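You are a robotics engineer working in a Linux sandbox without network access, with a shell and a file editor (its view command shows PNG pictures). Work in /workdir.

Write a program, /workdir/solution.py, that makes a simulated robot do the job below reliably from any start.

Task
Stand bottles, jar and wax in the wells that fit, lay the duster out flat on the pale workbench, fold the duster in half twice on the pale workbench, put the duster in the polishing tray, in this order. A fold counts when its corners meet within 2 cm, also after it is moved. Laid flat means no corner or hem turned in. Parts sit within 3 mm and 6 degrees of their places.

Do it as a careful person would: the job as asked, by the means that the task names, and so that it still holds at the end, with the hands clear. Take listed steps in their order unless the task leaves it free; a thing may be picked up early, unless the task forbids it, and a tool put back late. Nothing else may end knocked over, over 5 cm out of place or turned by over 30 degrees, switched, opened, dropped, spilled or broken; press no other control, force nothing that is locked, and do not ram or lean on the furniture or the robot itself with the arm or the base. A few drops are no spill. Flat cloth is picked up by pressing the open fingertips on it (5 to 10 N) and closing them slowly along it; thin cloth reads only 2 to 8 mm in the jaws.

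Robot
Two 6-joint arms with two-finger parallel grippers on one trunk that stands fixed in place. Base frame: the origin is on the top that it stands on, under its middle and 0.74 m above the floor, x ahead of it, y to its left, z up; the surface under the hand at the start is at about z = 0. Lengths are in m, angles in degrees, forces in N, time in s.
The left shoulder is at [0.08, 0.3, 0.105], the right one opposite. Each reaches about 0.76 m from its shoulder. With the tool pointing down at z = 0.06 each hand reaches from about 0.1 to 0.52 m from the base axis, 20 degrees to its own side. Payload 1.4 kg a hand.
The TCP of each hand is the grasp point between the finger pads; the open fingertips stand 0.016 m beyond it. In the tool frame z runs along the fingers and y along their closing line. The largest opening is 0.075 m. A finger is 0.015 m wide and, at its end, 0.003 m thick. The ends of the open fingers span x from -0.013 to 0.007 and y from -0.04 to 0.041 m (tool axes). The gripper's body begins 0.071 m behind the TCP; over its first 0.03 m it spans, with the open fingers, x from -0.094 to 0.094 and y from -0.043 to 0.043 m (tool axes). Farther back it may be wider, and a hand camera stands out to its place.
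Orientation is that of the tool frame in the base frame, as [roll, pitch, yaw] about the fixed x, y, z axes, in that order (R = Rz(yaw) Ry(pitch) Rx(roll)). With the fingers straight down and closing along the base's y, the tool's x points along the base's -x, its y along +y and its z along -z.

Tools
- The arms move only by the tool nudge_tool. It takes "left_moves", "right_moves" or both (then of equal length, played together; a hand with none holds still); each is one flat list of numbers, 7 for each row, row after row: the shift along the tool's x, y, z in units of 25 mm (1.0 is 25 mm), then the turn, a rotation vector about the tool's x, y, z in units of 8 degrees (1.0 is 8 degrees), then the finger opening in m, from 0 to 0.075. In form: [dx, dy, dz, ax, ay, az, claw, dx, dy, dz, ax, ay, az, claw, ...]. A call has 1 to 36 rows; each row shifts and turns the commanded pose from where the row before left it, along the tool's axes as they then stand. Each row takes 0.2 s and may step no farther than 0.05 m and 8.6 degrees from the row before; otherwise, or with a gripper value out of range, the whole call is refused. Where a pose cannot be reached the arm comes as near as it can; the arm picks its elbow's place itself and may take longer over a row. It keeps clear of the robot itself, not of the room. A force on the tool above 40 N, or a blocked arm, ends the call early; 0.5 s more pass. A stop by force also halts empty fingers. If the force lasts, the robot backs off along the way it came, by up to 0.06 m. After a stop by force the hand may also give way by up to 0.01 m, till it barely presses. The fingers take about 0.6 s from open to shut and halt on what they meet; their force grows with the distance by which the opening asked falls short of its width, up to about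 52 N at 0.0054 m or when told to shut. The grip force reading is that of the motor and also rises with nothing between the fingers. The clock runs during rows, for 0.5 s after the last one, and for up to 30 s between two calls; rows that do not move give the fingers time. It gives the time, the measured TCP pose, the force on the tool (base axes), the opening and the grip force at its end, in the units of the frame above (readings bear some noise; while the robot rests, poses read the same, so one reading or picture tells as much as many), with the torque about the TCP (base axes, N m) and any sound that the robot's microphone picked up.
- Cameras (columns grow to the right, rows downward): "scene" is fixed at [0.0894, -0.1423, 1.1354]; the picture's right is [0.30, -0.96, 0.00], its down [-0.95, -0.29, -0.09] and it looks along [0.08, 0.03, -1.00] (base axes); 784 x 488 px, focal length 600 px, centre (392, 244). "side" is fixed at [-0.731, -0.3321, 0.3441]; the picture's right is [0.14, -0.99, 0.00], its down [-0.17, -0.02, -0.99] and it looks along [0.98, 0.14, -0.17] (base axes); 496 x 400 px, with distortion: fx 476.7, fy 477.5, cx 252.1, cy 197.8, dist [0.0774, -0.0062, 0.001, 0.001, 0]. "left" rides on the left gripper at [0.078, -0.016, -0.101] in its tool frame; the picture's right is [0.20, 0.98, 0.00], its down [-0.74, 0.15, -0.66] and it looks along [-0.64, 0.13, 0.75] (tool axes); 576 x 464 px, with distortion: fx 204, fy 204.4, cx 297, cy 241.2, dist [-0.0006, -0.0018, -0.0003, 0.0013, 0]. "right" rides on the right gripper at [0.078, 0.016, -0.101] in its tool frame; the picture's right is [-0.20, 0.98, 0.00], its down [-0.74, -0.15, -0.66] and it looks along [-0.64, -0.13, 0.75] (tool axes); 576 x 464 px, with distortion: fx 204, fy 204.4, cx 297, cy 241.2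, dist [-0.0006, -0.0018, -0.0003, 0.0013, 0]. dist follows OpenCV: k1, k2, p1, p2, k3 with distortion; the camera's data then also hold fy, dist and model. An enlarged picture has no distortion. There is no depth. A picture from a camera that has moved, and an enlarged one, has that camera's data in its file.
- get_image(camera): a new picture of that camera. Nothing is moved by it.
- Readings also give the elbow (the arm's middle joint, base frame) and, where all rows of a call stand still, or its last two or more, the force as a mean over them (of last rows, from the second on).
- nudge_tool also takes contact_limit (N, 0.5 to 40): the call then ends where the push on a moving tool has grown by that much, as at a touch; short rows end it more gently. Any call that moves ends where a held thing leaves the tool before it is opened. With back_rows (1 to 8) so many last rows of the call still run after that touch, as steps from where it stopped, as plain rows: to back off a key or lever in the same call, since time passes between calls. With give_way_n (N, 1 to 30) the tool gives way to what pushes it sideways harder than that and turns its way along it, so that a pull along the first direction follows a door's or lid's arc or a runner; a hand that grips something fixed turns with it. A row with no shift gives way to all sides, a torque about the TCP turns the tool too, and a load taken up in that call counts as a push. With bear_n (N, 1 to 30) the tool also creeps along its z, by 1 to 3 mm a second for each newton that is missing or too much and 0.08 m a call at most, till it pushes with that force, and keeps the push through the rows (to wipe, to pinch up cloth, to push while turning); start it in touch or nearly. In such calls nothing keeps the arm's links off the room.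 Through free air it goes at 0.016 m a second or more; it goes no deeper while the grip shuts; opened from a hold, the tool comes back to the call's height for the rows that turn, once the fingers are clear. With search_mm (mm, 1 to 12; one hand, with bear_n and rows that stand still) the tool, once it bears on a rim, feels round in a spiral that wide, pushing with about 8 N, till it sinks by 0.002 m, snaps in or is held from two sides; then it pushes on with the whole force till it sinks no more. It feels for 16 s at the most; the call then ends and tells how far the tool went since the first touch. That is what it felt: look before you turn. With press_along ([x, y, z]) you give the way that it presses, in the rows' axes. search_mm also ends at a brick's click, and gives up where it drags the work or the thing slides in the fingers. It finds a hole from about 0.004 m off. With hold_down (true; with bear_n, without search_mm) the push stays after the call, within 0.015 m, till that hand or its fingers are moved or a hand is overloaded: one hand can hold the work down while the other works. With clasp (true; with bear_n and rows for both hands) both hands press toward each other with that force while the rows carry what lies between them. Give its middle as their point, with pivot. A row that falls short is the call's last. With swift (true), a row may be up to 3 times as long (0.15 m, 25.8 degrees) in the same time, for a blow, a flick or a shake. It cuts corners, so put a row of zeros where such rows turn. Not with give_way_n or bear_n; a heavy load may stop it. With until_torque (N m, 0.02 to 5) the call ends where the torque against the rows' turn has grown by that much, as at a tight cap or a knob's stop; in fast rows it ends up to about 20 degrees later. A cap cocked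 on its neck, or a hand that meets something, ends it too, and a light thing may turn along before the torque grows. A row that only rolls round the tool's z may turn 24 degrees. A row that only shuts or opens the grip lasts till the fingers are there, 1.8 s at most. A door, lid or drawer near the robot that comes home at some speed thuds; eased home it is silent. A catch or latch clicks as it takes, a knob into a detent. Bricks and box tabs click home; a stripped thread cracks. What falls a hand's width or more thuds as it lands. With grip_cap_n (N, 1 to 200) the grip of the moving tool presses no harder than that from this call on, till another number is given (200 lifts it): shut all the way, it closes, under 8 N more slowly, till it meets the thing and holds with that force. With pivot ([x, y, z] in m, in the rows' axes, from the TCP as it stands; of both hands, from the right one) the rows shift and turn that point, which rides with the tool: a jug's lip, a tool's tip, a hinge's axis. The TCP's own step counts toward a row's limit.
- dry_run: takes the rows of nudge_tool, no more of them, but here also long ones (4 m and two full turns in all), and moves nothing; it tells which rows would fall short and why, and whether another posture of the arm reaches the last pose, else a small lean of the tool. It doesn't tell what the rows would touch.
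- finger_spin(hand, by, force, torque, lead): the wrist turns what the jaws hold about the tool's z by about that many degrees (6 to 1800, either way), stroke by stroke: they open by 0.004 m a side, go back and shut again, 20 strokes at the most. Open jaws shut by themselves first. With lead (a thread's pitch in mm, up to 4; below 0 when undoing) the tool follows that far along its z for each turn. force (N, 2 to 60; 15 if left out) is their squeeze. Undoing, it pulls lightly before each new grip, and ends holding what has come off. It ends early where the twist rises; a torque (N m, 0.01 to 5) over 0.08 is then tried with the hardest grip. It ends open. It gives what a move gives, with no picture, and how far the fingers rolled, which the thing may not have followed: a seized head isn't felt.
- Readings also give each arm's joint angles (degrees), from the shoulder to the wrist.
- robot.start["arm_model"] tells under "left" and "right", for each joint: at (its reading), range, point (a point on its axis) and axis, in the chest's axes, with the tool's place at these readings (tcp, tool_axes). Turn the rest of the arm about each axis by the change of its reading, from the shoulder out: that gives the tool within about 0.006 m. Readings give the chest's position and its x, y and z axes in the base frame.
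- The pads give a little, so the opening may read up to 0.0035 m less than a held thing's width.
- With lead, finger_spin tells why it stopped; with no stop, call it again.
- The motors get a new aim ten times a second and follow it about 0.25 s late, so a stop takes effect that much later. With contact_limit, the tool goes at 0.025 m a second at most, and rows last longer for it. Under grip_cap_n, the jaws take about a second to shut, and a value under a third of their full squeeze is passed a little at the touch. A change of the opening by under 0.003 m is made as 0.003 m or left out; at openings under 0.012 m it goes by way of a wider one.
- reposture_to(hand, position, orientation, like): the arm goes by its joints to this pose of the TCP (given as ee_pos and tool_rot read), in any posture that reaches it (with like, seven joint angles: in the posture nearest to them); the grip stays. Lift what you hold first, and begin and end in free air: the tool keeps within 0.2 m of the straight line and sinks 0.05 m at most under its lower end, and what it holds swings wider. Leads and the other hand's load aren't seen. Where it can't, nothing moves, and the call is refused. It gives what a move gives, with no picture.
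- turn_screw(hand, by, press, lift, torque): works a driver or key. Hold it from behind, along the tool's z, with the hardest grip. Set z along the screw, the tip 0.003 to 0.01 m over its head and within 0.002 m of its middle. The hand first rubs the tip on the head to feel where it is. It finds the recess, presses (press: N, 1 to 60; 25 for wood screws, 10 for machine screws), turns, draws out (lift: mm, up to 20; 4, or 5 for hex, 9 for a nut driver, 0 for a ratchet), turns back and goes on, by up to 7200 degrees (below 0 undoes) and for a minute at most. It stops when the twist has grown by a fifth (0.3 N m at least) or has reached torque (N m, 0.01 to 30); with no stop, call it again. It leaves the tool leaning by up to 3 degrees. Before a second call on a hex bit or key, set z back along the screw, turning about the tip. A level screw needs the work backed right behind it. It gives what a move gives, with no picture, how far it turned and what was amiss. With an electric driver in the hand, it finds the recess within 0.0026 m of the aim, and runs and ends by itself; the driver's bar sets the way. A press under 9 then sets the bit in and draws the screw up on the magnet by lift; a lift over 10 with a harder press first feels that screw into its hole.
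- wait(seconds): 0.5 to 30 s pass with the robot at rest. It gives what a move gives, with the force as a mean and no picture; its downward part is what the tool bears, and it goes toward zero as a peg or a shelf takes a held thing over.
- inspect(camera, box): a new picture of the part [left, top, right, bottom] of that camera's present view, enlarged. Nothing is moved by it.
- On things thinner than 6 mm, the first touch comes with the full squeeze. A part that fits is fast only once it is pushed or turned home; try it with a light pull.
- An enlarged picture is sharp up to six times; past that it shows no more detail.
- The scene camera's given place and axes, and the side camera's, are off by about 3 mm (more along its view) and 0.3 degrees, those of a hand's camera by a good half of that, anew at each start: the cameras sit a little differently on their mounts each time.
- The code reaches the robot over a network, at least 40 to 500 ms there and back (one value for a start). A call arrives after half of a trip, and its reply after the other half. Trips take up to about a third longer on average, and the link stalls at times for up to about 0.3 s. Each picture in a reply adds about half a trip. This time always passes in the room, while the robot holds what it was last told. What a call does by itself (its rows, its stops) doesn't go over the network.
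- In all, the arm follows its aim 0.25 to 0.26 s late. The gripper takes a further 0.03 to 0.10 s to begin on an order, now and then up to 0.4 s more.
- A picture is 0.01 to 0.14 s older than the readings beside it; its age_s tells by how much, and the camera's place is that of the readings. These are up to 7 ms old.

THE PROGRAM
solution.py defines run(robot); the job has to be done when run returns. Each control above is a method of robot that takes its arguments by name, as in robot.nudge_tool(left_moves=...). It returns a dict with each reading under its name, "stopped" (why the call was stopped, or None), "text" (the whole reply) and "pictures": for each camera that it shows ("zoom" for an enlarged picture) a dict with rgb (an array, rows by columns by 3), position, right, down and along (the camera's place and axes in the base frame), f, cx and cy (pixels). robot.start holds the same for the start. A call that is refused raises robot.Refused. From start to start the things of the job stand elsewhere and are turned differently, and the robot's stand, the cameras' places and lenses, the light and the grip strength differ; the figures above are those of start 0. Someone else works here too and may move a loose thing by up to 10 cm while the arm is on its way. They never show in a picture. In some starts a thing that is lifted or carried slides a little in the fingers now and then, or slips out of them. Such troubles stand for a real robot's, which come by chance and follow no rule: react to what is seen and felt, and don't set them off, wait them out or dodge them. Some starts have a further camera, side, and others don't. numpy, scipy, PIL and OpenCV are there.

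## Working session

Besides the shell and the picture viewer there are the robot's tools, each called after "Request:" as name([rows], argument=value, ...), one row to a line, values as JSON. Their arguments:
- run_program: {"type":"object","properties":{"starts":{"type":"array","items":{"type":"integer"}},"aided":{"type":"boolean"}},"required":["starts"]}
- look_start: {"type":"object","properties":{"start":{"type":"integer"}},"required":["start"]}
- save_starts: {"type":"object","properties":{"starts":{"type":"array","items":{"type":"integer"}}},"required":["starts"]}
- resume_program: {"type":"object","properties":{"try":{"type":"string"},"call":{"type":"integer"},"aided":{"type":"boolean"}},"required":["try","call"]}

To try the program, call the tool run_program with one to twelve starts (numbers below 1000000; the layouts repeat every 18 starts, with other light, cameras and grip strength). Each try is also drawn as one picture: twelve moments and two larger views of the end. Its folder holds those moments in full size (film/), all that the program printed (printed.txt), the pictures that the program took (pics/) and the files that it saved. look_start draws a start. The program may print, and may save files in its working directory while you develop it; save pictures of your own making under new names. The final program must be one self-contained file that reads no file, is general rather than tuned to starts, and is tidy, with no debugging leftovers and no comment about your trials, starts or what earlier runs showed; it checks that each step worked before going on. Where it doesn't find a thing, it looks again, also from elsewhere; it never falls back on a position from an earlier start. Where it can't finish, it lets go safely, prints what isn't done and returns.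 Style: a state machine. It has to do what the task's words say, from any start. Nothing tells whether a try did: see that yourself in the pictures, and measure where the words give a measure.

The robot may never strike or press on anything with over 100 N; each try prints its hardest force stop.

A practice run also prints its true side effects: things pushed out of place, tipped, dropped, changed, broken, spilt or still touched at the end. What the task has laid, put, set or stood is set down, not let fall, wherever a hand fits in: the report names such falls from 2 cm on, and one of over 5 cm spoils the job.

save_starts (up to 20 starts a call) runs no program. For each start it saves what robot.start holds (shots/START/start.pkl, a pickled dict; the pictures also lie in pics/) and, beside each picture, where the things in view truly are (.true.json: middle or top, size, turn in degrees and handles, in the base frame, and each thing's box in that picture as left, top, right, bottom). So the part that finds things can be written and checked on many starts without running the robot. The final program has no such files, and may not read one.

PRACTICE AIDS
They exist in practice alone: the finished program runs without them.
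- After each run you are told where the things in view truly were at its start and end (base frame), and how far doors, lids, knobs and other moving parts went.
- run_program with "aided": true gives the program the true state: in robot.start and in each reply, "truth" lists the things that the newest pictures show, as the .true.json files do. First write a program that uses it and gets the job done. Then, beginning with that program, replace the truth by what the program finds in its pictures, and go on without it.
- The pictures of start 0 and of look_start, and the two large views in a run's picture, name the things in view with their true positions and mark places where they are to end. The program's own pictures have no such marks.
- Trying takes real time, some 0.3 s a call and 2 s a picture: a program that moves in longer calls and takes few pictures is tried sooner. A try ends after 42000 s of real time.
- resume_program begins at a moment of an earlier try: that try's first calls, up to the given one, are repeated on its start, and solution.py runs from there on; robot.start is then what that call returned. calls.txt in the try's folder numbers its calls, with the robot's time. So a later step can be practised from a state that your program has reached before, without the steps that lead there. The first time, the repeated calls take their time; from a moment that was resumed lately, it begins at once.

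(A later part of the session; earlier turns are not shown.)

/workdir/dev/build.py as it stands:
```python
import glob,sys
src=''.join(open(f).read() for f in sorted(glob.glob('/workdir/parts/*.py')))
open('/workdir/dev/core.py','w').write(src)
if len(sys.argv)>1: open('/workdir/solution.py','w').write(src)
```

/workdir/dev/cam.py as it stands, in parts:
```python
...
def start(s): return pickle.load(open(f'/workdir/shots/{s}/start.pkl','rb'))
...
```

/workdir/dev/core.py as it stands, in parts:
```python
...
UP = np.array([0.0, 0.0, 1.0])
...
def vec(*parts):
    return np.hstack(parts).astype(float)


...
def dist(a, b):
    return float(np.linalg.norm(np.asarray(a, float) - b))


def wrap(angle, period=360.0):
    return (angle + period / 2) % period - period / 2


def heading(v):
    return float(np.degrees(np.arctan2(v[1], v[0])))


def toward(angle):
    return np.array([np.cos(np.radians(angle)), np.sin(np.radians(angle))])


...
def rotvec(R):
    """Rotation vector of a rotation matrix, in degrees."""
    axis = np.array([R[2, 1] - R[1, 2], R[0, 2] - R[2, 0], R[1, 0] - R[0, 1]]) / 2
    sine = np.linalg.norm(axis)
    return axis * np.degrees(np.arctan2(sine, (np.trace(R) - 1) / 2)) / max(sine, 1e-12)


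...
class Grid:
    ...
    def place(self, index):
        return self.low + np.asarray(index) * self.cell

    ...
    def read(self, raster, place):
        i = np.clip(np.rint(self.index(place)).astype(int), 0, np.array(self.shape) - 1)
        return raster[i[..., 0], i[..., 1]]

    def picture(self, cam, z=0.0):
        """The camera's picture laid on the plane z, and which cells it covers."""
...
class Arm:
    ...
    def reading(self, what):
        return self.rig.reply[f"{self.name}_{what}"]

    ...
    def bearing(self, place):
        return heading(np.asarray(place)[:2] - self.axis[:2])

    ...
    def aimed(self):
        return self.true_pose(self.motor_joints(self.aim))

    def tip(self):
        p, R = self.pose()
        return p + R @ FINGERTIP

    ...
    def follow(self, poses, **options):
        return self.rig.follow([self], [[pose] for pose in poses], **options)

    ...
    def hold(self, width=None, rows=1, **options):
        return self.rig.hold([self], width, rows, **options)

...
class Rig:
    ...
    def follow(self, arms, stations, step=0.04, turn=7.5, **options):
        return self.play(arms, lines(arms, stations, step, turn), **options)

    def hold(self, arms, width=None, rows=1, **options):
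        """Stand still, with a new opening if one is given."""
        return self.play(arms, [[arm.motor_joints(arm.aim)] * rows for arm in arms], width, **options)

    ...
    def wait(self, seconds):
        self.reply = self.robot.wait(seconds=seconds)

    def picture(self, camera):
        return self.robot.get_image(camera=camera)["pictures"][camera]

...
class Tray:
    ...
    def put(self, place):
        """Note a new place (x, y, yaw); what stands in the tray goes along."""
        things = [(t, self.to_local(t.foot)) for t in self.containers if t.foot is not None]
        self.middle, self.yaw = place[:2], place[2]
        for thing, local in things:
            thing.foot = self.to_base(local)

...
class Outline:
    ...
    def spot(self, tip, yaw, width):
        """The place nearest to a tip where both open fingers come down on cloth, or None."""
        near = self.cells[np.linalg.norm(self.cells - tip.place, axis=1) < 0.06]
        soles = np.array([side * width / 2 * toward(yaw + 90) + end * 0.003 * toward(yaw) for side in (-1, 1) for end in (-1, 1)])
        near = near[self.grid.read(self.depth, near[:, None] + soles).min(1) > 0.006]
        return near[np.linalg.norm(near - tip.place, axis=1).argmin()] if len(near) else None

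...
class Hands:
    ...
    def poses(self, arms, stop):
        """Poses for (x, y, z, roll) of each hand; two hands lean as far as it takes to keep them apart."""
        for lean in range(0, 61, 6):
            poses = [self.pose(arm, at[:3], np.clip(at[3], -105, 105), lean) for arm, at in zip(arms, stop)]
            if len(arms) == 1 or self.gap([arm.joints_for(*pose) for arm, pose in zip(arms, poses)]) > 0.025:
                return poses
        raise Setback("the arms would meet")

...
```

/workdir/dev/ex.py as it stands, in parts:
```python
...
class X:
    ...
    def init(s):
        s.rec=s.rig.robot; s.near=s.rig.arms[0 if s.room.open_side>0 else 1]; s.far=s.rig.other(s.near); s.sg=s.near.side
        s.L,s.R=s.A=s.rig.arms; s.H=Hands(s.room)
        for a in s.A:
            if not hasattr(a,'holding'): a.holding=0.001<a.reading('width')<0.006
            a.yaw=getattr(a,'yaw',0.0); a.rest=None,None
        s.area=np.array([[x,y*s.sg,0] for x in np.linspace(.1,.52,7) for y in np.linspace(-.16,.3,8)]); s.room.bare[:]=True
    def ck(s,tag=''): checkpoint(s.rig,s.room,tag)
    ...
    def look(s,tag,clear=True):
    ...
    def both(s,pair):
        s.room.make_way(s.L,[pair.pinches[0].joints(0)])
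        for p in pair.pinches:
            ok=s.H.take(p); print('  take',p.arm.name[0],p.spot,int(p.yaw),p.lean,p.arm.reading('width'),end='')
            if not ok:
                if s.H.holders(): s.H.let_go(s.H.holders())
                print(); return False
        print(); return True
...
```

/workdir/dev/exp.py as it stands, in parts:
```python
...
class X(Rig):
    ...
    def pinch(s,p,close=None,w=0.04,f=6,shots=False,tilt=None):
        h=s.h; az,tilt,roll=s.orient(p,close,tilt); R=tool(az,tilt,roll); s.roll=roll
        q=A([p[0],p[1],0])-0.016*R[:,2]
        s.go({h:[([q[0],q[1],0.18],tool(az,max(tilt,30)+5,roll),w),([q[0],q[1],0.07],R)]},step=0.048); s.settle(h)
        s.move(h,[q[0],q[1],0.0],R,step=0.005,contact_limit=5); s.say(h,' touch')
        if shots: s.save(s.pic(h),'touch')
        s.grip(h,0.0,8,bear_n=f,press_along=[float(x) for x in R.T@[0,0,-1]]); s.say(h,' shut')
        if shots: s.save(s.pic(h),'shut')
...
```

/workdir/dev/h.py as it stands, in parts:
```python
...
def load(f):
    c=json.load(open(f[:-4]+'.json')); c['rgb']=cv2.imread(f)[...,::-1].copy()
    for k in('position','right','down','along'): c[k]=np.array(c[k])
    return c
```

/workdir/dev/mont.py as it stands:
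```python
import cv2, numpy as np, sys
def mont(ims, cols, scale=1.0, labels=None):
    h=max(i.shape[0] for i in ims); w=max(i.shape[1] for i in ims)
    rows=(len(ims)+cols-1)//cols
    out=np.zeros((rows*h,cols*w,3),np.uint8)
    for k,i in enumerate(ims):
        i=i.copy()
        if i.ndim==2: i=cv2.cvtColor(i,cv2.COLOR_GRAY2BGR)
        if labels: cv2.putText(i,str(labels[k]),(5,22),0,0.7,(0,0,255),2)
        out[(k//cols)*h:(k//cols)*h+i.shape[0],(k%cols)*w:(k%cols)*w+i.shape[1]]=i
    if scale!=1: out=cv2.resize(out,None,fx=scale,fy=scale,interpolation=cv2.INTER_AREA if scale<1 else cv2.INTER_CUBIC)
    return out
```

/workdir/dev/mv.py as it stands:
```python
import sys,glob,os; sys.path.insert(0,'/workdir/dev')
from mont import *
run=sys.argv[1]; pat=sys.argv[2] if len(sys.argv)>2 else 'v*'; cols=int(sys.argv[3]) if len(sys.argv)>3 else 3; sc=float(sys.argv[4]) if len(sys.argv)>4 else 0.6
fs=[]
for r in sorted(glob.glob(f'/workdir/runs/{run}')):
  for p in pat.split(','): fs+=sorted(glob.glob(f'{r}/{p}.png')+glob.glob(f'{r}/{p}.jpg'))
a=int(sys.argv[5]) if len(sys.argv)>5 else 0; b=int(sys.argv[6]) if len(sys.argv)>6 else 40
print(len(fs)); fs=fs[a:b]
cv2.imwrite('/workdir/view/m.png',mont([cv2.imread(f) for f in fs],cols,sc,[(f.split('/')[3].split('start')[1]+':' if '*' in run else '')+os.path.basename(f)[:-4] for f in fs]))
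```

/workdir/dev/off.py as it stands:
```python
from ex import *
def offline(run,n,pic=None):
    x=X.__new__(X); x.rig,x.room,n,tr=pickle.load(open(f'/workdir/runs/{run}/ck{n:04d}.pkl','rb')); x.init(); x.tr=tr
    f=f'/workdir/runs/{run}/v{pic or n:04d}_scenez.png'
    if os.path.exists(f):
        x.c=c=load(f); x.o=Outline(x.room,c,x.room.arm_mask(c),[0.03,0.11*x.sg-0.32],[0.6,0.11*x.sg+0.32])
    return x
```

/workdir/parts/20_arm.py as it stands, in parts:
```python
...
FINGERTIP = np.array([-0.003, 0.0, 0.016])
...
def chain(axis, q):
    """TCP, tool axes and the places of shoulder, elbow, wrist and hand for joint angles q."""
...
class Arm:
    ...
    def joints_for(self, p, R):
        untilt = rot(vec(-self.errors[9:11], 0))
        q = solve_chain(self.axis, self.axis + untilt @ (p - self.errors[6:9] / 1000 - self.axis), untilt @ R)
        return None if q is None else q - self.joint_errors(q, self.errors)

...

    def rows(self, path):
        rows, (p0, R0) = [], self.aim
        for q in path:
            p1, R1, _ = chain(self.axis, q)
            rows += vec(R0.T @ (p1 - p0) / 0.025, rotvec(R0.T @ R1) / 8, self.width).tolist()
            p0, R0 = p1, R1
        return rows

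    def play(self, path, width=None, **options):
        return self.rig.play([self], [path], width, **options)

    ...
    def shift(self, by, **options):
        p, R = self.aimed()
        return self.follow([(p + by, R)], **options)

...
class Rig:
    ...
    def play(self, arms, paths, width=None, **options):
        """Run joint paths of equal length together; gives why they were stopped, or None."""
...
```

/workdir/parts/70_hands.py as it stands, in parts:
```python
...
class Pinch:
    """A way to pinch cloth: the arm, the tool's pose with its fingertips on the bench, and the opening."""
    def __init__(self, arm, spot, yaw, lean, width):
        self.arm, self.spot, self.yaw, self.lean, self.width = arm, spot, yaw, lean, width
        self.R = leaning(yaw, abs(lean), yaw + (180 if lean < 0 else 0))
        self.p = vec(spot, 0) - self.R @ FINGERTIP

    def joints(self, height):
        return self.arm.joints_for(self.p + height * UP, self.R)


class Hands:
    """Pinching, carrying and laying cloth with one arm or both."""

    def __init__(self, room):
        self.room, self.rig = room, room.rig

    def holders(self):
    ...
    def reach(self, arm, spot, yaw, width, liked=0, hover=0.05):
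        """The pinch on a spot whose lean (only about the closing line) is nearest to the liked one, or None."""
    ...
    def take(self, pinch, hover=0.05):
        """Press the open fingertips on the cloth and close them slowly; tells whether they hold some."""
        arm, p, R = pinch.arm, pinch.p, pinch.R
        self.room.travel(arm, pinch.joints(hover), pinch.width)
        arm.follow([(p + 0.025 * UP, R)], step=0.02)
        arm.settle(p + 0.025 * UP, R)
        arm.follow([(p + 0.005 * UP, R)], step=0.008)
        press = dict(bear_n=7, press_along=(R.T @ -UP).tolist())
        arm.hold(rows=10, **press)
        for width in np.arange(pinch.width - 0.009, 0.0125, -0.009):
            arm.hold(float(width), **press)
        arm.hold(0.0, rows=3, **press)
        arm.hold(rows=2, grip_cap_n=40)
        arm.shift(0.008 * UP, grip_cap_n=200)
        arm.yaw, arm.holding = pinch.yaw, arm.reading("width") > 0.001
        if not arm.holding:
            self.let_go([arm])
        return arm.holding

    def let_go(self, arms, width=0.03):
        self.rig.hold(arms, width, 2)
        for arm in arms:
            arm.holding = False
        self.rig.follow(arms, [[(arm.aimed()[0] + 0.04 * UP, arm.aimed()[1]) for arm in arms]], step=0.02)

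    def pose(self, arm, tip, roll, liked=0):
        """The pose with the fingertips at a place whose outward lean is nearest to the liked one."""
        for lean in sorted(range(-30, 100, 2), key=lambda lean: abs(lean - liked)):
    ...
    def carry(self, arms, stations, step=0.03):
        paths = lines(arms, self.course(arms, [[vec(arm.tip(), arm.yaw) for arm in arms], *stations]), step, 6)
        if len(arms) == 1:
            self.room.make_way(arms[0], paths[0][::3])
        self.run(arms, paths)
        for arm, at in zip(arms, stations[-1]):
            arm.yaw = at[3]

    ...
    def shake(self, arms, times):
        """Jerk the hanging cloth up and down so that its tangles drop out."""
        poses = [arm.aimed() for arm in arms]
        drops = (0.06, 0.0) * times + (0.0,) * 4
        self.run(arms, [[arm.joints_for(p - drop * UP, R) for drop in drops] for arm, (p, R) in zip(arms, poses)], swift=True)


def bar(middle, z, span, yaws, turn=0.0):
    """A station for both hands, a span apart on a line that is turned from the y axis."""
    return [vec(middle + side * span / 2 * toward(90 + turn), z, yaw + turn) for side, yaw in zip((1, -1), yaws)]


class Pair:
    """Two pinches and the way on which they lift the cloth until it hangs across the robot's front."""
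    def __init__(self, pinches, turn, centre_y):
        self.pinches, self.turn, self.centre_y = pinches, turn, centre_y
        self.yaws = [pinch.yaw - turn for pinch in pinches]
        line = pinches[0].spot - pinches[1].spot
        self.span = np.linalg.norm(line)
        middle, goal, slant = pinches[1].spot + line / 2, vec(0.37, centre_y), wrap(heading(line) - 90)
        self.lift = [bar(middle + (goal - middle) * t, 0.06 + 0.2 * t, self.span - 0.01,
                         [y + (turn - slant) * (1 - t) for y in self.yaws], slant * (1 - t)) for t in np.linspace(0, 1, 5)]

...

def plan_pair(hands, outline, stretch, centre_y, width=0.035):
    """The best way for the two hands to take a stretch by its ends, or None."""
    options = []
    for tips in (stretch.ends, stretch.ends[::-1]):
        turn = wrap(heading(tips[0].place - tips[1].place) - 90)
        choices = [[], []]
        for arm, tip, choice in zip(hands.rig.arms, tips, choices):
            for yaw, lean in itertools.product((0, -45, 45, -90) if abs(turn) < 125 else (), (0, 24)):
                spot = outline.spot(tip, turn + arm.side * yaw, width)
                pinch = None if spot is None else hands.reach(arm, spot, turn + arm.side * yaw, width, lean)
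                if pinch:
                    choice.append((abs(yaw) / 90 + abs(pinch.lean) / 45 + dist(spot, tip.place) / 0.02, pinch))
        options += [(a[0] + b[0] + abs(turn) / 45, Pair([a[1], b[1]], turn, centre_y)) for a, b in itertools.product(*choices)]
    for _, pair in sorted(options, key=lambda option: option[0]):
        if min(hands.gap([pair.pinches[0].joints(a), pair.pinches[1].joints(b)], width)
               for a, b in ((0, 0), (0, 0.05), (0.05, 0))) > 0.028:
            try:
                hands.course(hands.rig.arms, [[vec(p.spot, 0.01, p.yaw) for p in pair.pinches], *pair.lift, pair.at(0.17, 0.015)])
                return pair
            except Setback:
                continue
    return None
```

View /workdir/start0/pics/000_scene.png

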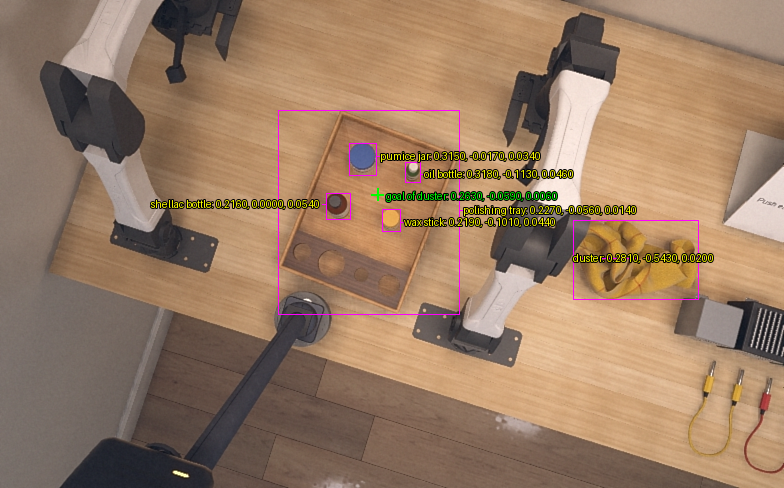

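View /workdir/runs/044_start9/film.png

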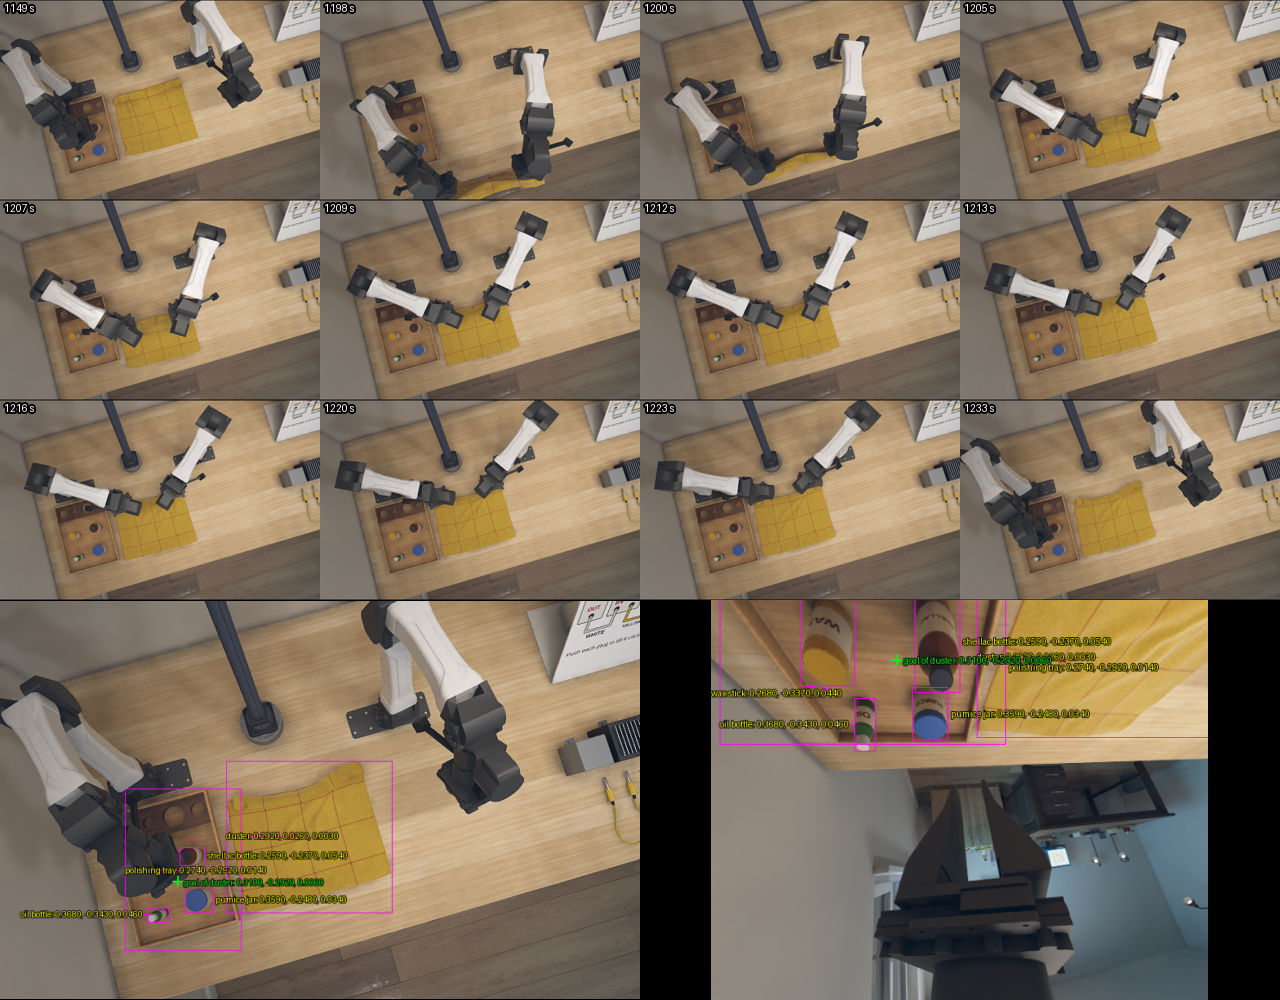

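```bash
cd /workdir && grep -h -i "true\|false" runs/04*/printed.txt | cut -c1-200 | tail -30; python3 - <<'E'
import json
d=json.load(open('/workdir/runs/044_start9/v0650_scenez.json'))
print([t for t in d['truth'] if t['name']=='duster'])
E
```

```text
-90 0 [('left', True, 0.0016), ('right', False, 0.0301)]
-90 1.5 [('left', False, 0.0304), ('right', False, 0.0304)]
-90 -1.5 [('left', False, 0.0304), ('right', False, 0.0301)]
45 0 [('left', True, 0.0019), ('right', True, 0.0013)]
45 1.5 [('left', True, 0.0019), ('right', False, 0.0301)]
45 -1.5 [('left', True, 0.0019), ('right', False, 0.0304)]
[{'name': 'duster', 'centre': [0.268, 0.033, 0.003], 'corners': [[0.426, -0.144, 0.001], [0.435, 0.208, 0.008], [0.137, 0.202, 0.001], [0.146, -0.126, 0.001]], 'top_z': 0.027, 'own_corners': [[0.173, -0.14, 0.002], [0.168, 0.199, 0.002], [0.435, 0.208, 0.008], [0.426, -0.144, 0.001]], 'lies_open': 0.82}]
```

```bash
cd /workdir && sed -i 's/centre_y, width=0.035/centre_y, width=0.05/' parts/70_hands.py && python3 dev/build.py && cat > solution.py <<'E'
import sys; sys.path.insert(0,'/workdir/dev')
from ex import *
def run(robot):
    x=X(robot,'044_start9',680); H=x.H; x.show=0
    span=dist(x.L.tip(),x.R.tip()); print(span)
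    at=lambda a,z: bar(vec(a,0.03),z,span,(-90,90))
    H.carry(x.A,[at(0.27,0.36),at(0.26,0.33),at(0.40,0.25),at(0.43,0.12),at(0.43,0.03)])
    H.let_go(x.A); x.look('out'); x.ck()
    w=0.05; e1,e2=0.029,0.016; y0=-90
    tips=[max(x.t,key=lambda t:t.place@[-1,s*.7]) for s in (1,-1)]
    turn=wrap(heading(tips[0].place-tips[1].place)-90)
    P=[H.reach(a,x.o.spot(t,turn+a.side*y0,w),turn+a.side*y0,w) for a,t in zip(x.A,tips)]
    pair=Pair(P,turn,0.03)
    if not x.both(pair): x.look('fail'); return
    H.carry(x.A,[*pair.lift,pair.at(0.43,0.44)]); H.shake(x.A,2); x.ck()
    H.carry(x.A,[pair.at(*s) for s in((0.58,0.35),(0.57,0.325),(0.40,0.24),(0.22,0.05),(0.18,0.015))])
    x.look('H',False); x.ck()
    x.rig.follow(x.A,[[(a.aimed()[0]+[0,0,-0.008],a.aimed()[1]) for a in x.A]],step=0.01)
    for a in x.A:
        press=dict(bear_n=5,press_along=(a.aimed()[1].T@-UP).tolist())
        a.hold(rows=6,**press)
        for wd in (0.015,0.03,0.05): a.hold(wd,**press)
    H.let_go(x.A,0.05); x.look('flat'); x.ck()
E
```

```text
(no output)
```

Request:
resume_program(try="044_start9", call=680, aided=true)

```text
start 9: the program crashed; ended at 1196 s after 0 calls; force stops 0; side effects: pk cloth is still touched; picture: runs/045_start9/film.png
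truly, at the start (base frame, m): polishing tray middle [0.243, -0.012, 0.014], turned 29.0 degrees; shellac bottle middle [0.284, 0.028, 0.054], turned 29.0 degrees; oil bottle middle [0.244, -0.119, 0.046], turned 29.0 degrees; pumice jar middle [0.323, -0.065, 0.034], turned 29.0 degrees; wax stick middle [0.201, -0.029, 0.044], turned 29.0 degrees; duster middle [0.294, 0.571, 0.017], its own corners [[0.241, 0.458, 0.001], [0.215, 0.587, 0.001], [0.411, 0.645, 0.001], [0.406, 0.59, 0.001]], 27% lying open; pale workbench top [0.16, 0.345, 0.0], turned -90.0 degrees; polishing tray top [0.26, -0.043, 0.006], turned 29.0 degrees
truly, at the end (base frame, m): polishing tray middle [0.274, -0.292, 0.014], turned 89.0 degrees; shellac bottle middle [0.259, -0.237, 0.054], turned 89.0 degrees; oil bottle middle [0.368, -0.343, 0.046], turned 89.0 degrees; pumice jar middle [0.359, -0.248, 0.034], turned 89.0 degrees; wax stick middle [0.268, -0.337, 0.044], turned 89.0 degrees; duster middle [0.422, 0.031, 0.306], its own corners [[0.413, -0.142, 0.142], [0.408, 0.182, 0.142], [0.447, 0.201, 0.427], [0.444, -0.114, 0.439]], 12% lying open; pale workbench top [0.16, 0.345, 0.0], turned -90.0 degrees; polishing tray top [0.31, -0.292, 0.006], turned 89.0 degrees
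0.31671504564720243
Traceback (most recent call last):
  File "solution.py", line 7, in run
    H.carry(x.A,[at(0.27,0.36),at(0.26,0.33),at(0.40,0.25),at(0.43,0.12),at(0.43,0.03)])
    ~~~~~~~^^^^^^^^^^^^^^^^^^^^^^^^^^^^^^^^^^^^^^^^^^^^^^^^^^^^^^^^^^^^^^^^^^^^^^^^^^^^^
  File "/workdir/dev/core.py", line 1148, in carry
    paths = lines(arms, self.course(arms, [[vec(arm.tip(), arm.yaw) for arm in arms], *stations]), step, 6)
                        ~~~~~~~~~~~^^^^^^^^^^^^^^^^^^^^^^^^^^^^^^^^^^^^^^^^^^^^^^^^^^^^^^^^^^^^^^
  File "/workdir/dev/core.py", line 1133, in course
    poses.append(self.poses(arms, last + move * k / count))
                 ~~~~~~~~~~^^^^^^^^^^^^^^^^^^^^^^^^^^^^^^^
  File "/workdir/dev/core.py", line 1139, in poses
    poses = [self.pose(arm, at[:3], np.clip(at[3], -105, 105), lean) for arm, at in zip(arms, stop)]
             ~~~~~~~~~^^^^^^^^^^^^^^^^^^^^^^^^^^^^^^^^^^^^^^^^^^^^^^
  File "/workdir/dev/core.py", line 1123, in pose
    raise Setback(f"the {arm.name} hand cannot get to {np.round(tip, 2)}")
core.Setback: the right hand cannot get to [ 0.27 -0.13  0.36]
```

```bash
cd /workdir && cat > /tmp/t.py <<'E'
import sys; sys.path.insert(0,'/workdir/dev')
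from off import *
x=offline('044_start9',680)
for yaws in ((-90,90),(-45,45),(0,0),(45,-45)):
  out=[]
  for z in (0.40,0.36,0.33,0.30,0.27,0.24,0.2,0.15,0.1,0.05,0.01):
    for a in np.arange(0.06,0.5,0.01):
        try:
            st=bar(vec(a,0.03),z,0.317,yaws)
            x.H.poses(x.A,[vec(at[:3],wrap(at[3]-arm.bearing(at))) for arm,at in zip(x.A,st)]); out.append((z,round(a,2))); break
        except Setback: pass
  print(yaws,' '.join('%.2f:%.2f'%o for o in out))
E
python3 /tmp/t.py
```

```text
(-90, 90) 0.40:0.28 0.36:0.28 0.33:0.27 0.30:0.26 0.27:0.25 0.24:0.23 0.20:0.20 0.15:0.13 0.10:0.09 0.05:0.09 0.01:0.12
(-45, 45) 0.40:0.25 0.36:0.25 0.33:0.25 0.30:0.24 0.27:0.22 0.24:0.22 0.20:0.18 0.15:0.13 0.10:0.06 0.05:0.06 0.01:0.07
(0, 0) 0.40:0.22 0.36:0.22 0.33:0.22 0.30:0.22 0.27:0.21 0.24:0.20 0.20:0.18 0.15:0.15 0.10:0.07 0.05:0.06 0.01:0.06
(45, -45) 0.40:0.23 0.36:0.21 0.33:0.21 0.30:0.21 0.27:0.21 0.24:0.21 0.20:0.20 0.15:0.17 0.10:0.12 0.05:0.06 0.01:0.06
```

```bash
cd /workdir && sed -i 's/at(0.27,0.36),at(0.26,0.33),at(0.40,0.25)/at(0.29,0.36),at(0.28,0.325),at(0.42,0.25)/' solution.py
```

```text
(no output)
```

Request:
resume_program(try="044_start9", call=680, aided=true)

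```text
start 9: the program ran to its end; ended at 1302 s after 50 calls; force stops 0; side effects: none; picture: runs/046_start9/film.png
truly, at the start (base frame, m): polishing tray middle [0.243, -0.012, 0.014], turned 29.0 degrees; shellac bottle middle [0.284, 0.028, 0.054], turned 29.0 degrees; oil bottle middle [0.244, -0.119, 0.046], turned 29.0 degrees; pumice jar middle [0.323, -0.065, 0.034], turned 29.0 degrees; wax stick middle [0.201, -0.029, 0.044], turned 29.0 degrees; duster middle [0.294, 0.571, 0.017], its own corners [[0.241, 0.458, 0.001], [0.215, 0.587, 0.001], [0.411, 0.645, 0.001], [0.406, 0.59, 0.001]], 27% lying open; pale workbench top [0.16, 0.345, 0.0], turned -90.0 degrees; polishing tray top [0.26, -0.043, 0.006], turned 29.0 degrees
truly, at the end (base frame, m): polishing tray middle [0.274, -0.292, 0.014], turned 89.0 degrees; shellac bottle middle [0.259, -0.237, 0.054], turned 89.0 degrees; oil bottle middle [0.368, -0.343, 0.046], turned 89.0 degrees; pumice jar middle [0.359, -0.248, 0.034], turned 89.0 degrees; wax stick middle [0.268, -0.337, 0.044], turned 89.0 degrees; duster middle [0.232, 0.01, 0.008], its own corners [[0.247, -0.117, 0.004], [0.139, 0.19, 0.009], [0.435, 0.051, 0.001], [0.161, -0.112, 0.023]], 49% lying open; pale workbench top [0.16, 0.345, 0.0], turned -90.0 degrees; polishing tray top [0.31, -0.292, 0.006], turned 89.0 degrees
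0.31671504564720243
686 out [[315,-146,1],[327,199,12],[442,206,7],[434,-123,11]] 0.45 0.43 
CK 686  t=1212
  take l [0.359 0.186] -69 0 0.0016  take r [ 0.427 -0.128] 110 0 0.0029
CK 714  t=1260
716 H [[246,-119,3],[146,183,4],[429,61,1],[173,-107,33]] 0.47 0.36 
CK 716  t=1268
730 flat [[247,-117,4],[139,190,9],[435,51,1],[161,-112,23]] 0.49 0.47 
CK 730  t=1301
```

```bash
cd /workdir && python3 dev/mv.py 046_start9 'o*' 3 0.9
```

```text
3
```

View /workdir/view/m.png

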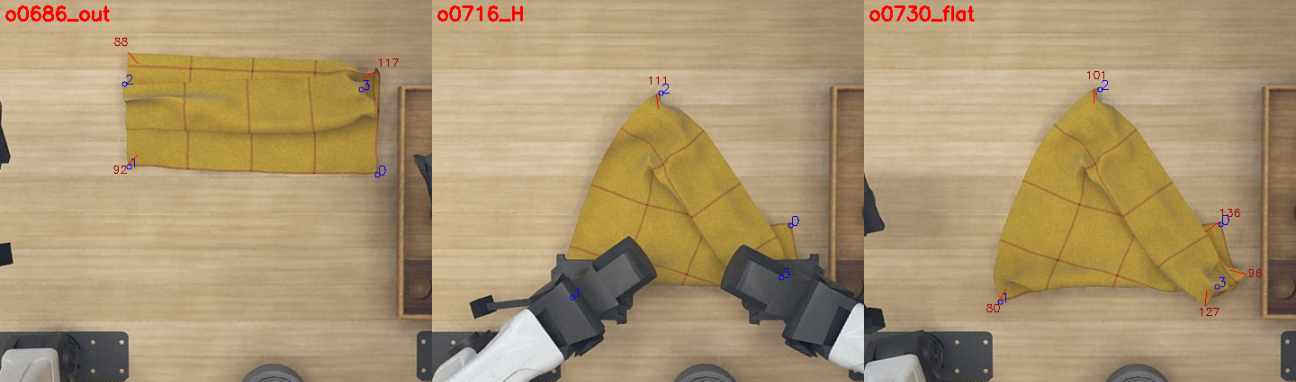

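```bash
cd /workdir && sed -i 's/np.linspace(-.16,.3,8)/np.linspace(-.19,.3,9)/' dev/ex.py && cat > solution.py <<'E'
import sys; sys.path.insert(0,'/workdir/dev')
from ex import *
def run(robot):
    x=X(robot,'046_start9',686); H=x.H; x.show=0; x.look('0')
    w=0.05; y0=0
    tips=[max(x.t,key=lambda t:t.place@[-1,s*.7]) for s in (1,-1)]
    turn=wrap(heading(tips[0].place-tips[1].place)-90)
    P=[H.reach(a,t.place+0.014*toward(turn)-a.side*0.031*toward(turn+90),turn+a.side*y0,w) for a,t in zip(x.A,tips)]
    pair=Pair(P,turn,0.03)
    if not x.both(pair): x.look('fail'); return
    H.carry(x.A,[*pair.lift,pair.at(0.43,0.44)]); H.shake(x.A,2); x.ck()
    H.carry(x.A,[pair.at(*s) for s in((0.58,0.35),(0.57,0.325),(0.40,0.24),(0.22,0.05),(0.17,0.015))])
    x.look('H',False); x.ck()
    x.rig.follow(x.A,[[(a.aimed()[0]+[0,0,-0.008],a.aimed()[1]) for a in x.A]],step=0.01)
    for a in x.A:
        press=dict(bear_n=5,press_along=(a.aimed()[1].T@-UP).tolist())
        a.hold(rows=6,**press)
        for wd in (0.015,0.03,0.05): a.hold(wd,**press)
    H.let_go(x.A,0.05); x.look('flat'); x.ck()
E
```

```text
(no output)
```

Request:
resume_program(try="046_start9", call=686, aided=true)

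```text
start 9: the program ran to its end; ended at 1285 s after 46 calls; force stops 0; side effects: none; picture: runs/047_start9/film.png
truly, at the start (base frame, m): polishing tray middle [0.243, -0.012, 0.014], turned 29.0 degrees; shellac bottle middle [0.284, 0.028, 0.054], turned 29.0 degrees; oil bottle middle [0.244, -0.119, 0.046], turned 29.0 degrees; pumice jar middle [0.323, -0.065, 0.034], turned 29.0 degrees; wax stick middle [0.201, -0.029, 0.044], turned 29.0 degrees; duster middle [0.294, 0.571, 0.017], its own corners [[0.241, 0.458, 0.001], [0.215, 0.587, 0.001], [0.411, 0.645, 0.001], [0.406, 0.59, 0.001]], 27% lying open; pale workbench top [0.16, 0.345, 0.0], turned -90.0 degrees; polishing tray top [0.26, -0.043, 0.006], turned 29.0 degrees
truly, at the end (base frame, m): polishing tray middle [0.274, -0.292, 0.014], turned 89.0 degrees; shellac bottle middle [0.259, -0.237, 0.054], turned 89.0 degrees; oil bottle middle [0.368, -0.343, 0.046], turned 89.0 degrees; pumice jar middle [0.359, -0.248, 0.034], turned 89.0 degrees; wax stick middle [0.268, -0.337, 0.044], turned 89.0 degrees; duster middle [0.315, 0.028, 0.002], its own corners [[0.138, -0.123, 0.014], [0.153, 0.201, 0.013], [0.505, 0.194, 0.003], [0.443, -0.133, 0.001]], 94% lying open; pale workbench top [0.16, 0.345, 0.0], turned -90.0 degrees; polishing tray top [0.31, -0.292, 0.006], turned 89.0 degrees
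688 0 [[315,-146,1],[327,199,12],[442,206,7],[434,-123,11]] 0.45 0.43 
  take l [0.342 0.17 ] -1 0 0.0019  take r [ 0.332 -0.115] -1 0 0.0109
CK 716  t=1259
718 H [[168,-121,17],[153,182,9],[505,194,3],[443,-133,1]] 0.91 0.77 
CK 718  t=1266
732 flat [[138,-123,14],[153,201,13],[505,194,3],[443,-133,1]] 0.94 0.93 
CK 732  t=1285
```

```bash
cd /workdir && python3 dev/mv.py 047_start9 'o*' 3 0.9
```

```text
3
```

View /workdir/view/m.png

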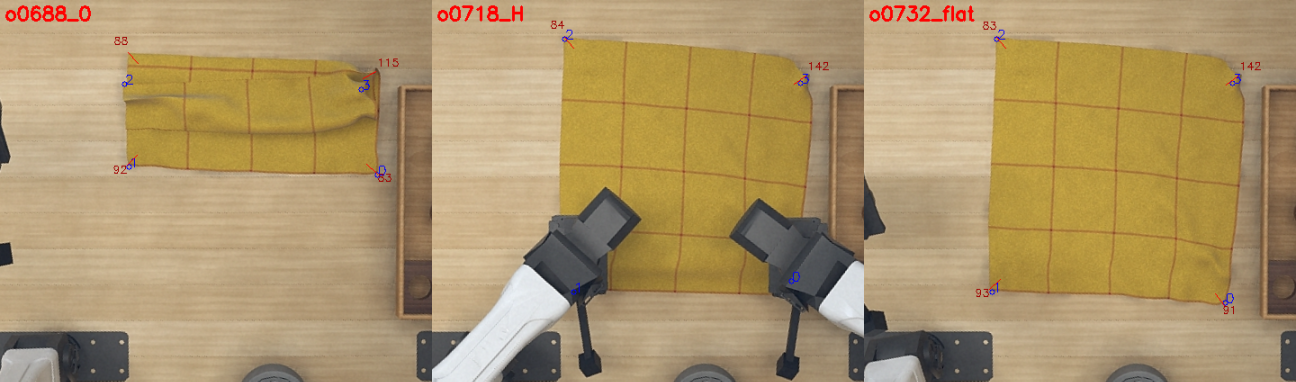

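```bash
cd /workdir && cat > solution.py <<'E'
import sys; sys.path.insert(0,'/workdir/dev')
from ex import *
def run(robot):
    x=X(robot,'047_start9',716); H=x.H; x.show=0
    span=dist(x.L.tip(),x.R.tip()); print(span,x.R.reading('width'))
    at=lambda a,z: bar(vec(a,0.03),z,span,(0,0))
    def say(t): x.rig.picture('scene'); print(t,np.rint(1000*x.L.tip()),np.rint(1000*x.C).astype(int).tolist())
    say('hang'); x.rig.picture('side') if 'side' in robot.start['pictures'] else 0; x.rig.picture('left'); x.rig.picture('right')
    for name,path,step in (('slow',((0.58,0.365),(0.46,0.32),(0.36,0.24),(0.2,0.05),(0.17,0.02)),0.03),
                      ('fast',((0.58,0.365),(0.46,0.32),(0.36,0.24),(0.2,0.05),(0.17,0.02)),0.048),
                      ('steep',((0.58,0.365),(0.44,0.26),(0.22,0.05),(0.17,0.02)),0.048)):
        H.carry(x.A,[at(*path[0])]); x.rig.wait(2); say('top')
        H.carry(x.A,[at(*s) for s in path[1:]],step)
        x.look(name,False); x.ck()
        H.carry(x.A,[at(0.25,0.12),at(0.38,0.3),at(0.43,0.44)]); H.shake(x.A,2)
E
```

```text
(no output)
```

Request:
resume_program(try="047_start9", call=716, aided=true)

```text
start 9: the program ran to its end; ended at 1315 s after 24 calls; force stops 0; side effects: pk cloth is still touched; picture: runs/048_start9/film.png
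truly, at the start (base frame, m): polishing tray middle [0.243, -0.012, 0.014], turned 29.0 degrees; shellac bottle middle [0.284, 0.028, 0.054], turned 29.0 degrees; oil bottle middle [0.244, -0.119, 0.046], turned 29.0 degrees; pumice jar middle [0.323, -0.065, 0.034], turned 29.0 degrees; wax stick middle [0.201, -0.029, 0.044], turned 29.0 degrees; duster middle [0.294, 0.571, 0.017], its own corners [[0.241, 0.458, 0.001], [0.215, 0.587, 0.001], [0.411, 0.645, 0.001], [0.406, 0.59, 0.001]], 27% lying open; pale workbench top [0.16, 0.345, 0.0], turned -90.0 degrees; polishing tray top [0.26, -0.043, 0.006], turned 29.0 degrees
truly, at the end (base frame, m): polishing tray middle [0.274, -0.292, 0.014], turned 89.0 degrees; shellac bottle middle [0.259, -0.237, 0.054], turned 89.0 degrees; oil bottle middle [0.368, -0.343, 0.046], turned 89.0 degrees; pumice jar middle [0.359, -0.248, 0.034], turned 89.0 degrees; wax stick middle [0.268, -0.337, 0.044], turned 89.0 degrees; duster middle [0.44, 0.022, 0.338], its own corners [[0.42, -0.093, 0.442], [0.418, 0.171, 0.416], [0.452, 0.163, 0.151], [0.403, -0.105, 0.216]], 14% lying open; pale workbench top [0.16, 0.345, 0.0], turned -90.0 degrees; polishing tray top [0.31, -0.292, 0.006], turned 89.0 degrees
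0.26311338207326673 0.0106
hang [431. 167. 437.] [[417, -102, 443], [418, 178, 417], [443, 189, 168], [441, -149, 213]]
top [579. 161. 361.] [[564, -96, 368], [567, 172, 341], [593, 190, 92], [587, -148, 140]]
724 slow [[167,-115,21],[151,177,14],[416,191,1],[381,-111,1]] 0.73 0.58 
CK 724  t=1270
top [576. 160. 361.] [[565, -97, 366], [564, 171, 342], [587, 182, 84], [554, -121, 141]]
731 fast [[166,-113,21],[152,176,11],[452,187,4],[377,-122,1]] 0.74 0.59 
CK 731  t=1289
top [577. 160. 358.] [[569, -96, 366], [565, 171, 339], [593, 172, 78], [549, -110, 139]]
738 steep [[168,-114,21],[152,177,13],[498,187,4],[428,-131,1]] 0.86 0.72 
CK 738  t=1307
```

```bash
cd /workdir && python3 dev/mv.py 048_start9 'o*,v*side,v*left,v*right' 3 0.9
```

```text
5
```

View /workdir/view/m.png

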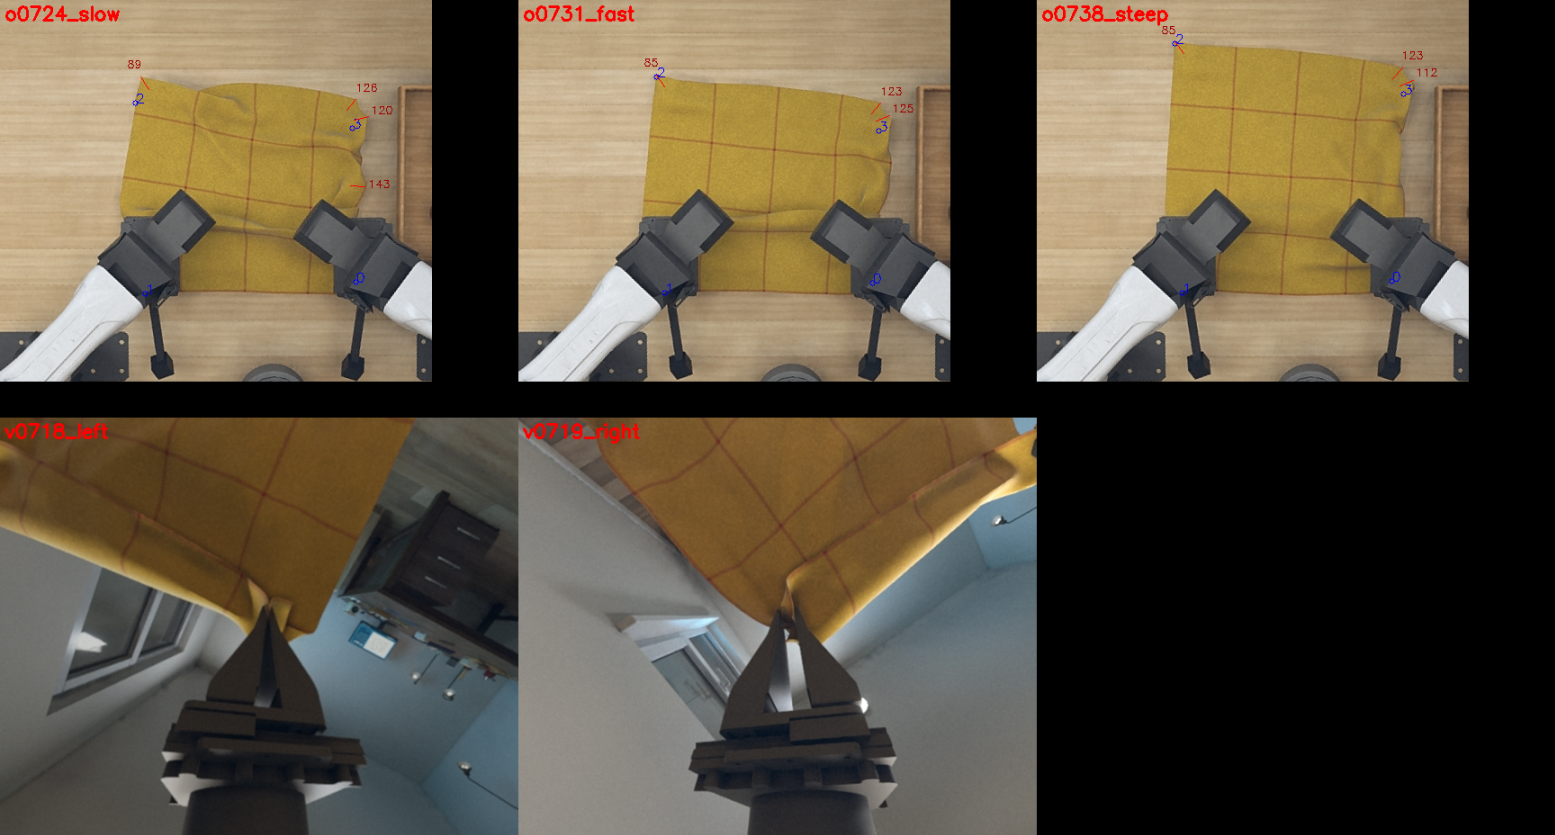

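```bash
cd /workdir
python3 - <<'E'
import re
p='/workdir/parts/20_arm.py'; s=open(p).read()
s=s.replace('''    def rows(self, path):
        rows, (p0, R0) = [], self.aim
        for q in path:
            p1, R1, _ = chain(self.axis, q)
            rows += vec(R0.T @ (p1 - p0) / 0.025, rotvec(R0.T @ R1) / 8, self.width).tolist()
            p0, R0 = p1, R1
        return rows
''','''    def rows(self, path, widths):
        rows, (p0, R0) = [], self.aim
        for q, self.width in zip(path, widths):
            p1, R1, _ = chain(self.axis, q)
            rows += vec(R0.T @ (p1 - p0) / 0.025, rotvec(R0.T @ R1) / 8, self.width).tolist()
            p0, R0 = p1, R1
        return rows
''')
s=s.replace('''        for arm in arms:
            arm.width = arm.width if width is None else width
        for first in range(0, len(paths[0]), 36):
            parts = [path[first:first + 36] for path in paths]
            moves = {f"{arm.name}_moves": arm.rows(part) for arm, part in zip(arms, parts)}
''','''        widths = [np.broadcast_to(arm.width if width is None else width, len(paths[0])) for arm in arms]
        for first in range(0, len(paths[0]), 36):
            parts = [path[first:first + 36] for path in paths]
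            moves = {f"{arm.name}_moves": arm.rows(part, w[first:]) for arm, part, w in zip(arms, parts, widths)}
''')
open(p,'w').write(s)
p='/workdir/parts/70_hands.py'; s=open(p).read()
s=s.replace('''        self.p = vec(spot, 0) - self.R @ FINGERTIP

''','''        self.p = vec(spot, 0) - self.R @ FINGERTIP
        self.still = 0

    def keep_still(self, way):
        """Have the finger on this side stay in its place while the other one closes."""
        self.still = np.sign(toward(self.yaw + 90) @ way)
        return self

    def end(self):
        return self.spot + self.still * self.width / 2 * toward(self.yaw + 90)

''')
s=s.replace('''        press = dict(bear_n=7, press_along=(R.T @ -UP).tolist())
        arm.hold(rows=10, **press)
        for width in np.arange(pinch.width - 0.009, 0.0125, -0.009):
            arm.hold(float(width), **press)
        arm.hold(0.0, rows=3, **press)
        arm.hold(rows=2, grip_cap_n=40)
''','''        self.stroke(arm, pinch.still, [pinch.width] * 10 + list(np.arange(pinch.width, 0.0125, -0.004)) + [0.0] * 4, 7)
        arm.pinch = pinch
        arm.hold(rows=2, grip_cap_n=40)
''')
s=s.replace('''    def let_go(self''','''    def stroke(self, arm, still, widths, force):
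        """Press on the bench while the opening runs through the widths, one finger (or the middle) staying put."""
        p, R = arm.aimed()
        shifts = still * (widths[0] - np.array(widths)) / 2
        arm.play([arm.joints_for(p + s * R[:, 1], R) for s in shifts], widths, bear_n=force, press_along=(R.T @ -UP).tolist())

    def smooth_out(self, arm):
        """Undo a pinch on the bench: the opening fingers spread the gathered cloth again."""
        p, R = arm.aimed()
        arm.follow([(p - (arm.tip()[2] - 0.006) * UP, R)], step=0.008)
        width = arm.pinch.width
        self.stroke(arm, arm.pinch.still, [0.0] * 8 + list(np.arange(0.013, width, 0.004)) + [width] * 2, 5)
        arm.holding = False
        arm.shift(0.04 * UP, step=0.015)

    def let_go(self''')
s=s.replace('''        line = pinches[0].spot - pinches[1].spot
        self.span = np.linalg.norm(line)
        middle, goal, slant = pinches[1].spot + line / 2''','''        line = pinches[0].end() - pinches[1].end()
        self.span = np.linalg.norm(line)
        middle, goal, slant = pinches[1].end() + line / 2''')
open(p,'w').write(s)
p='/workdir/dev/ex.py'; s=open(p).read()
s+='''    def say(s,t): s.rig.picture('scene'); print(t,np.rint(1000*s.L.tip()),str(np.rint(1000*s.C).astype(int).tolist()).replace(' ',''))
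    def corners(s,way,y0,w=0.05):
        """way=-1 near edge, +1 far edge"""
        tips=[max(s.t,key=lambda t:t.place@[way,k*.7]) for k in (1,-1)]
        turn=wrap(heading(tips[0].place-tips[1].place)-90); P=[]
        for a,t in zip(s.A,tips):
            yaw=turn+a.side*y0; inward=-way*toward(turn)-a.side*toward(turn+90)
            c=toward(yaw+90); e=[0.008+w/2*abs(c@d)+0.005*abs(toward(yaw)@d) for d in (toward(turn),toward(turn+90))]
            p=s.H.reach(a,t.place-way*e[0]*toward(turn)-a.side*e[1]*toward(turn+90),yaw,w)
            if abs(c@inward)>0.3: p.keep_still(inward)
            P.append(p)
        return Pair(P,turn,0.03)
'''
open(p,'w').write(s)
E
python3 dev/build.py; cat > solution.py <<'E'
import sys; sys.path.insert(0,'/workdir/dev')
from ex import *
def run(robot):
    x=X(robot,'047_start9',732); H=x.H; x.show=0; x.look('0')
    for y0 in (-90,0,-45,45):
        pair=x.corners(-1,y0)
        if not x.both(pair): x.look('fail'); continue
        print([np.rint(1000*(p.arm.tip()[:2]-p.end())) for p in pair.pinches]); x.look('p',False)
        H.carry(x.A,[*pair.lift,pair.at(0.43,0.44)]); H.shake(x.A,2); x.say('hang'); x.ck()
        H.carry(x.A,[pair.at(0.58,0.36)])
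        H.carry(x.A,[pair.at(*s) for s in((0.46,0.30),(0.38,0.23),(0.21,0.05),(0.18,0.015))],0.045)
        for a in x.A: H.smooth_out(a)
        x.look('flat%d'%y0); x.ck()
E
```

```text
(no output)
```

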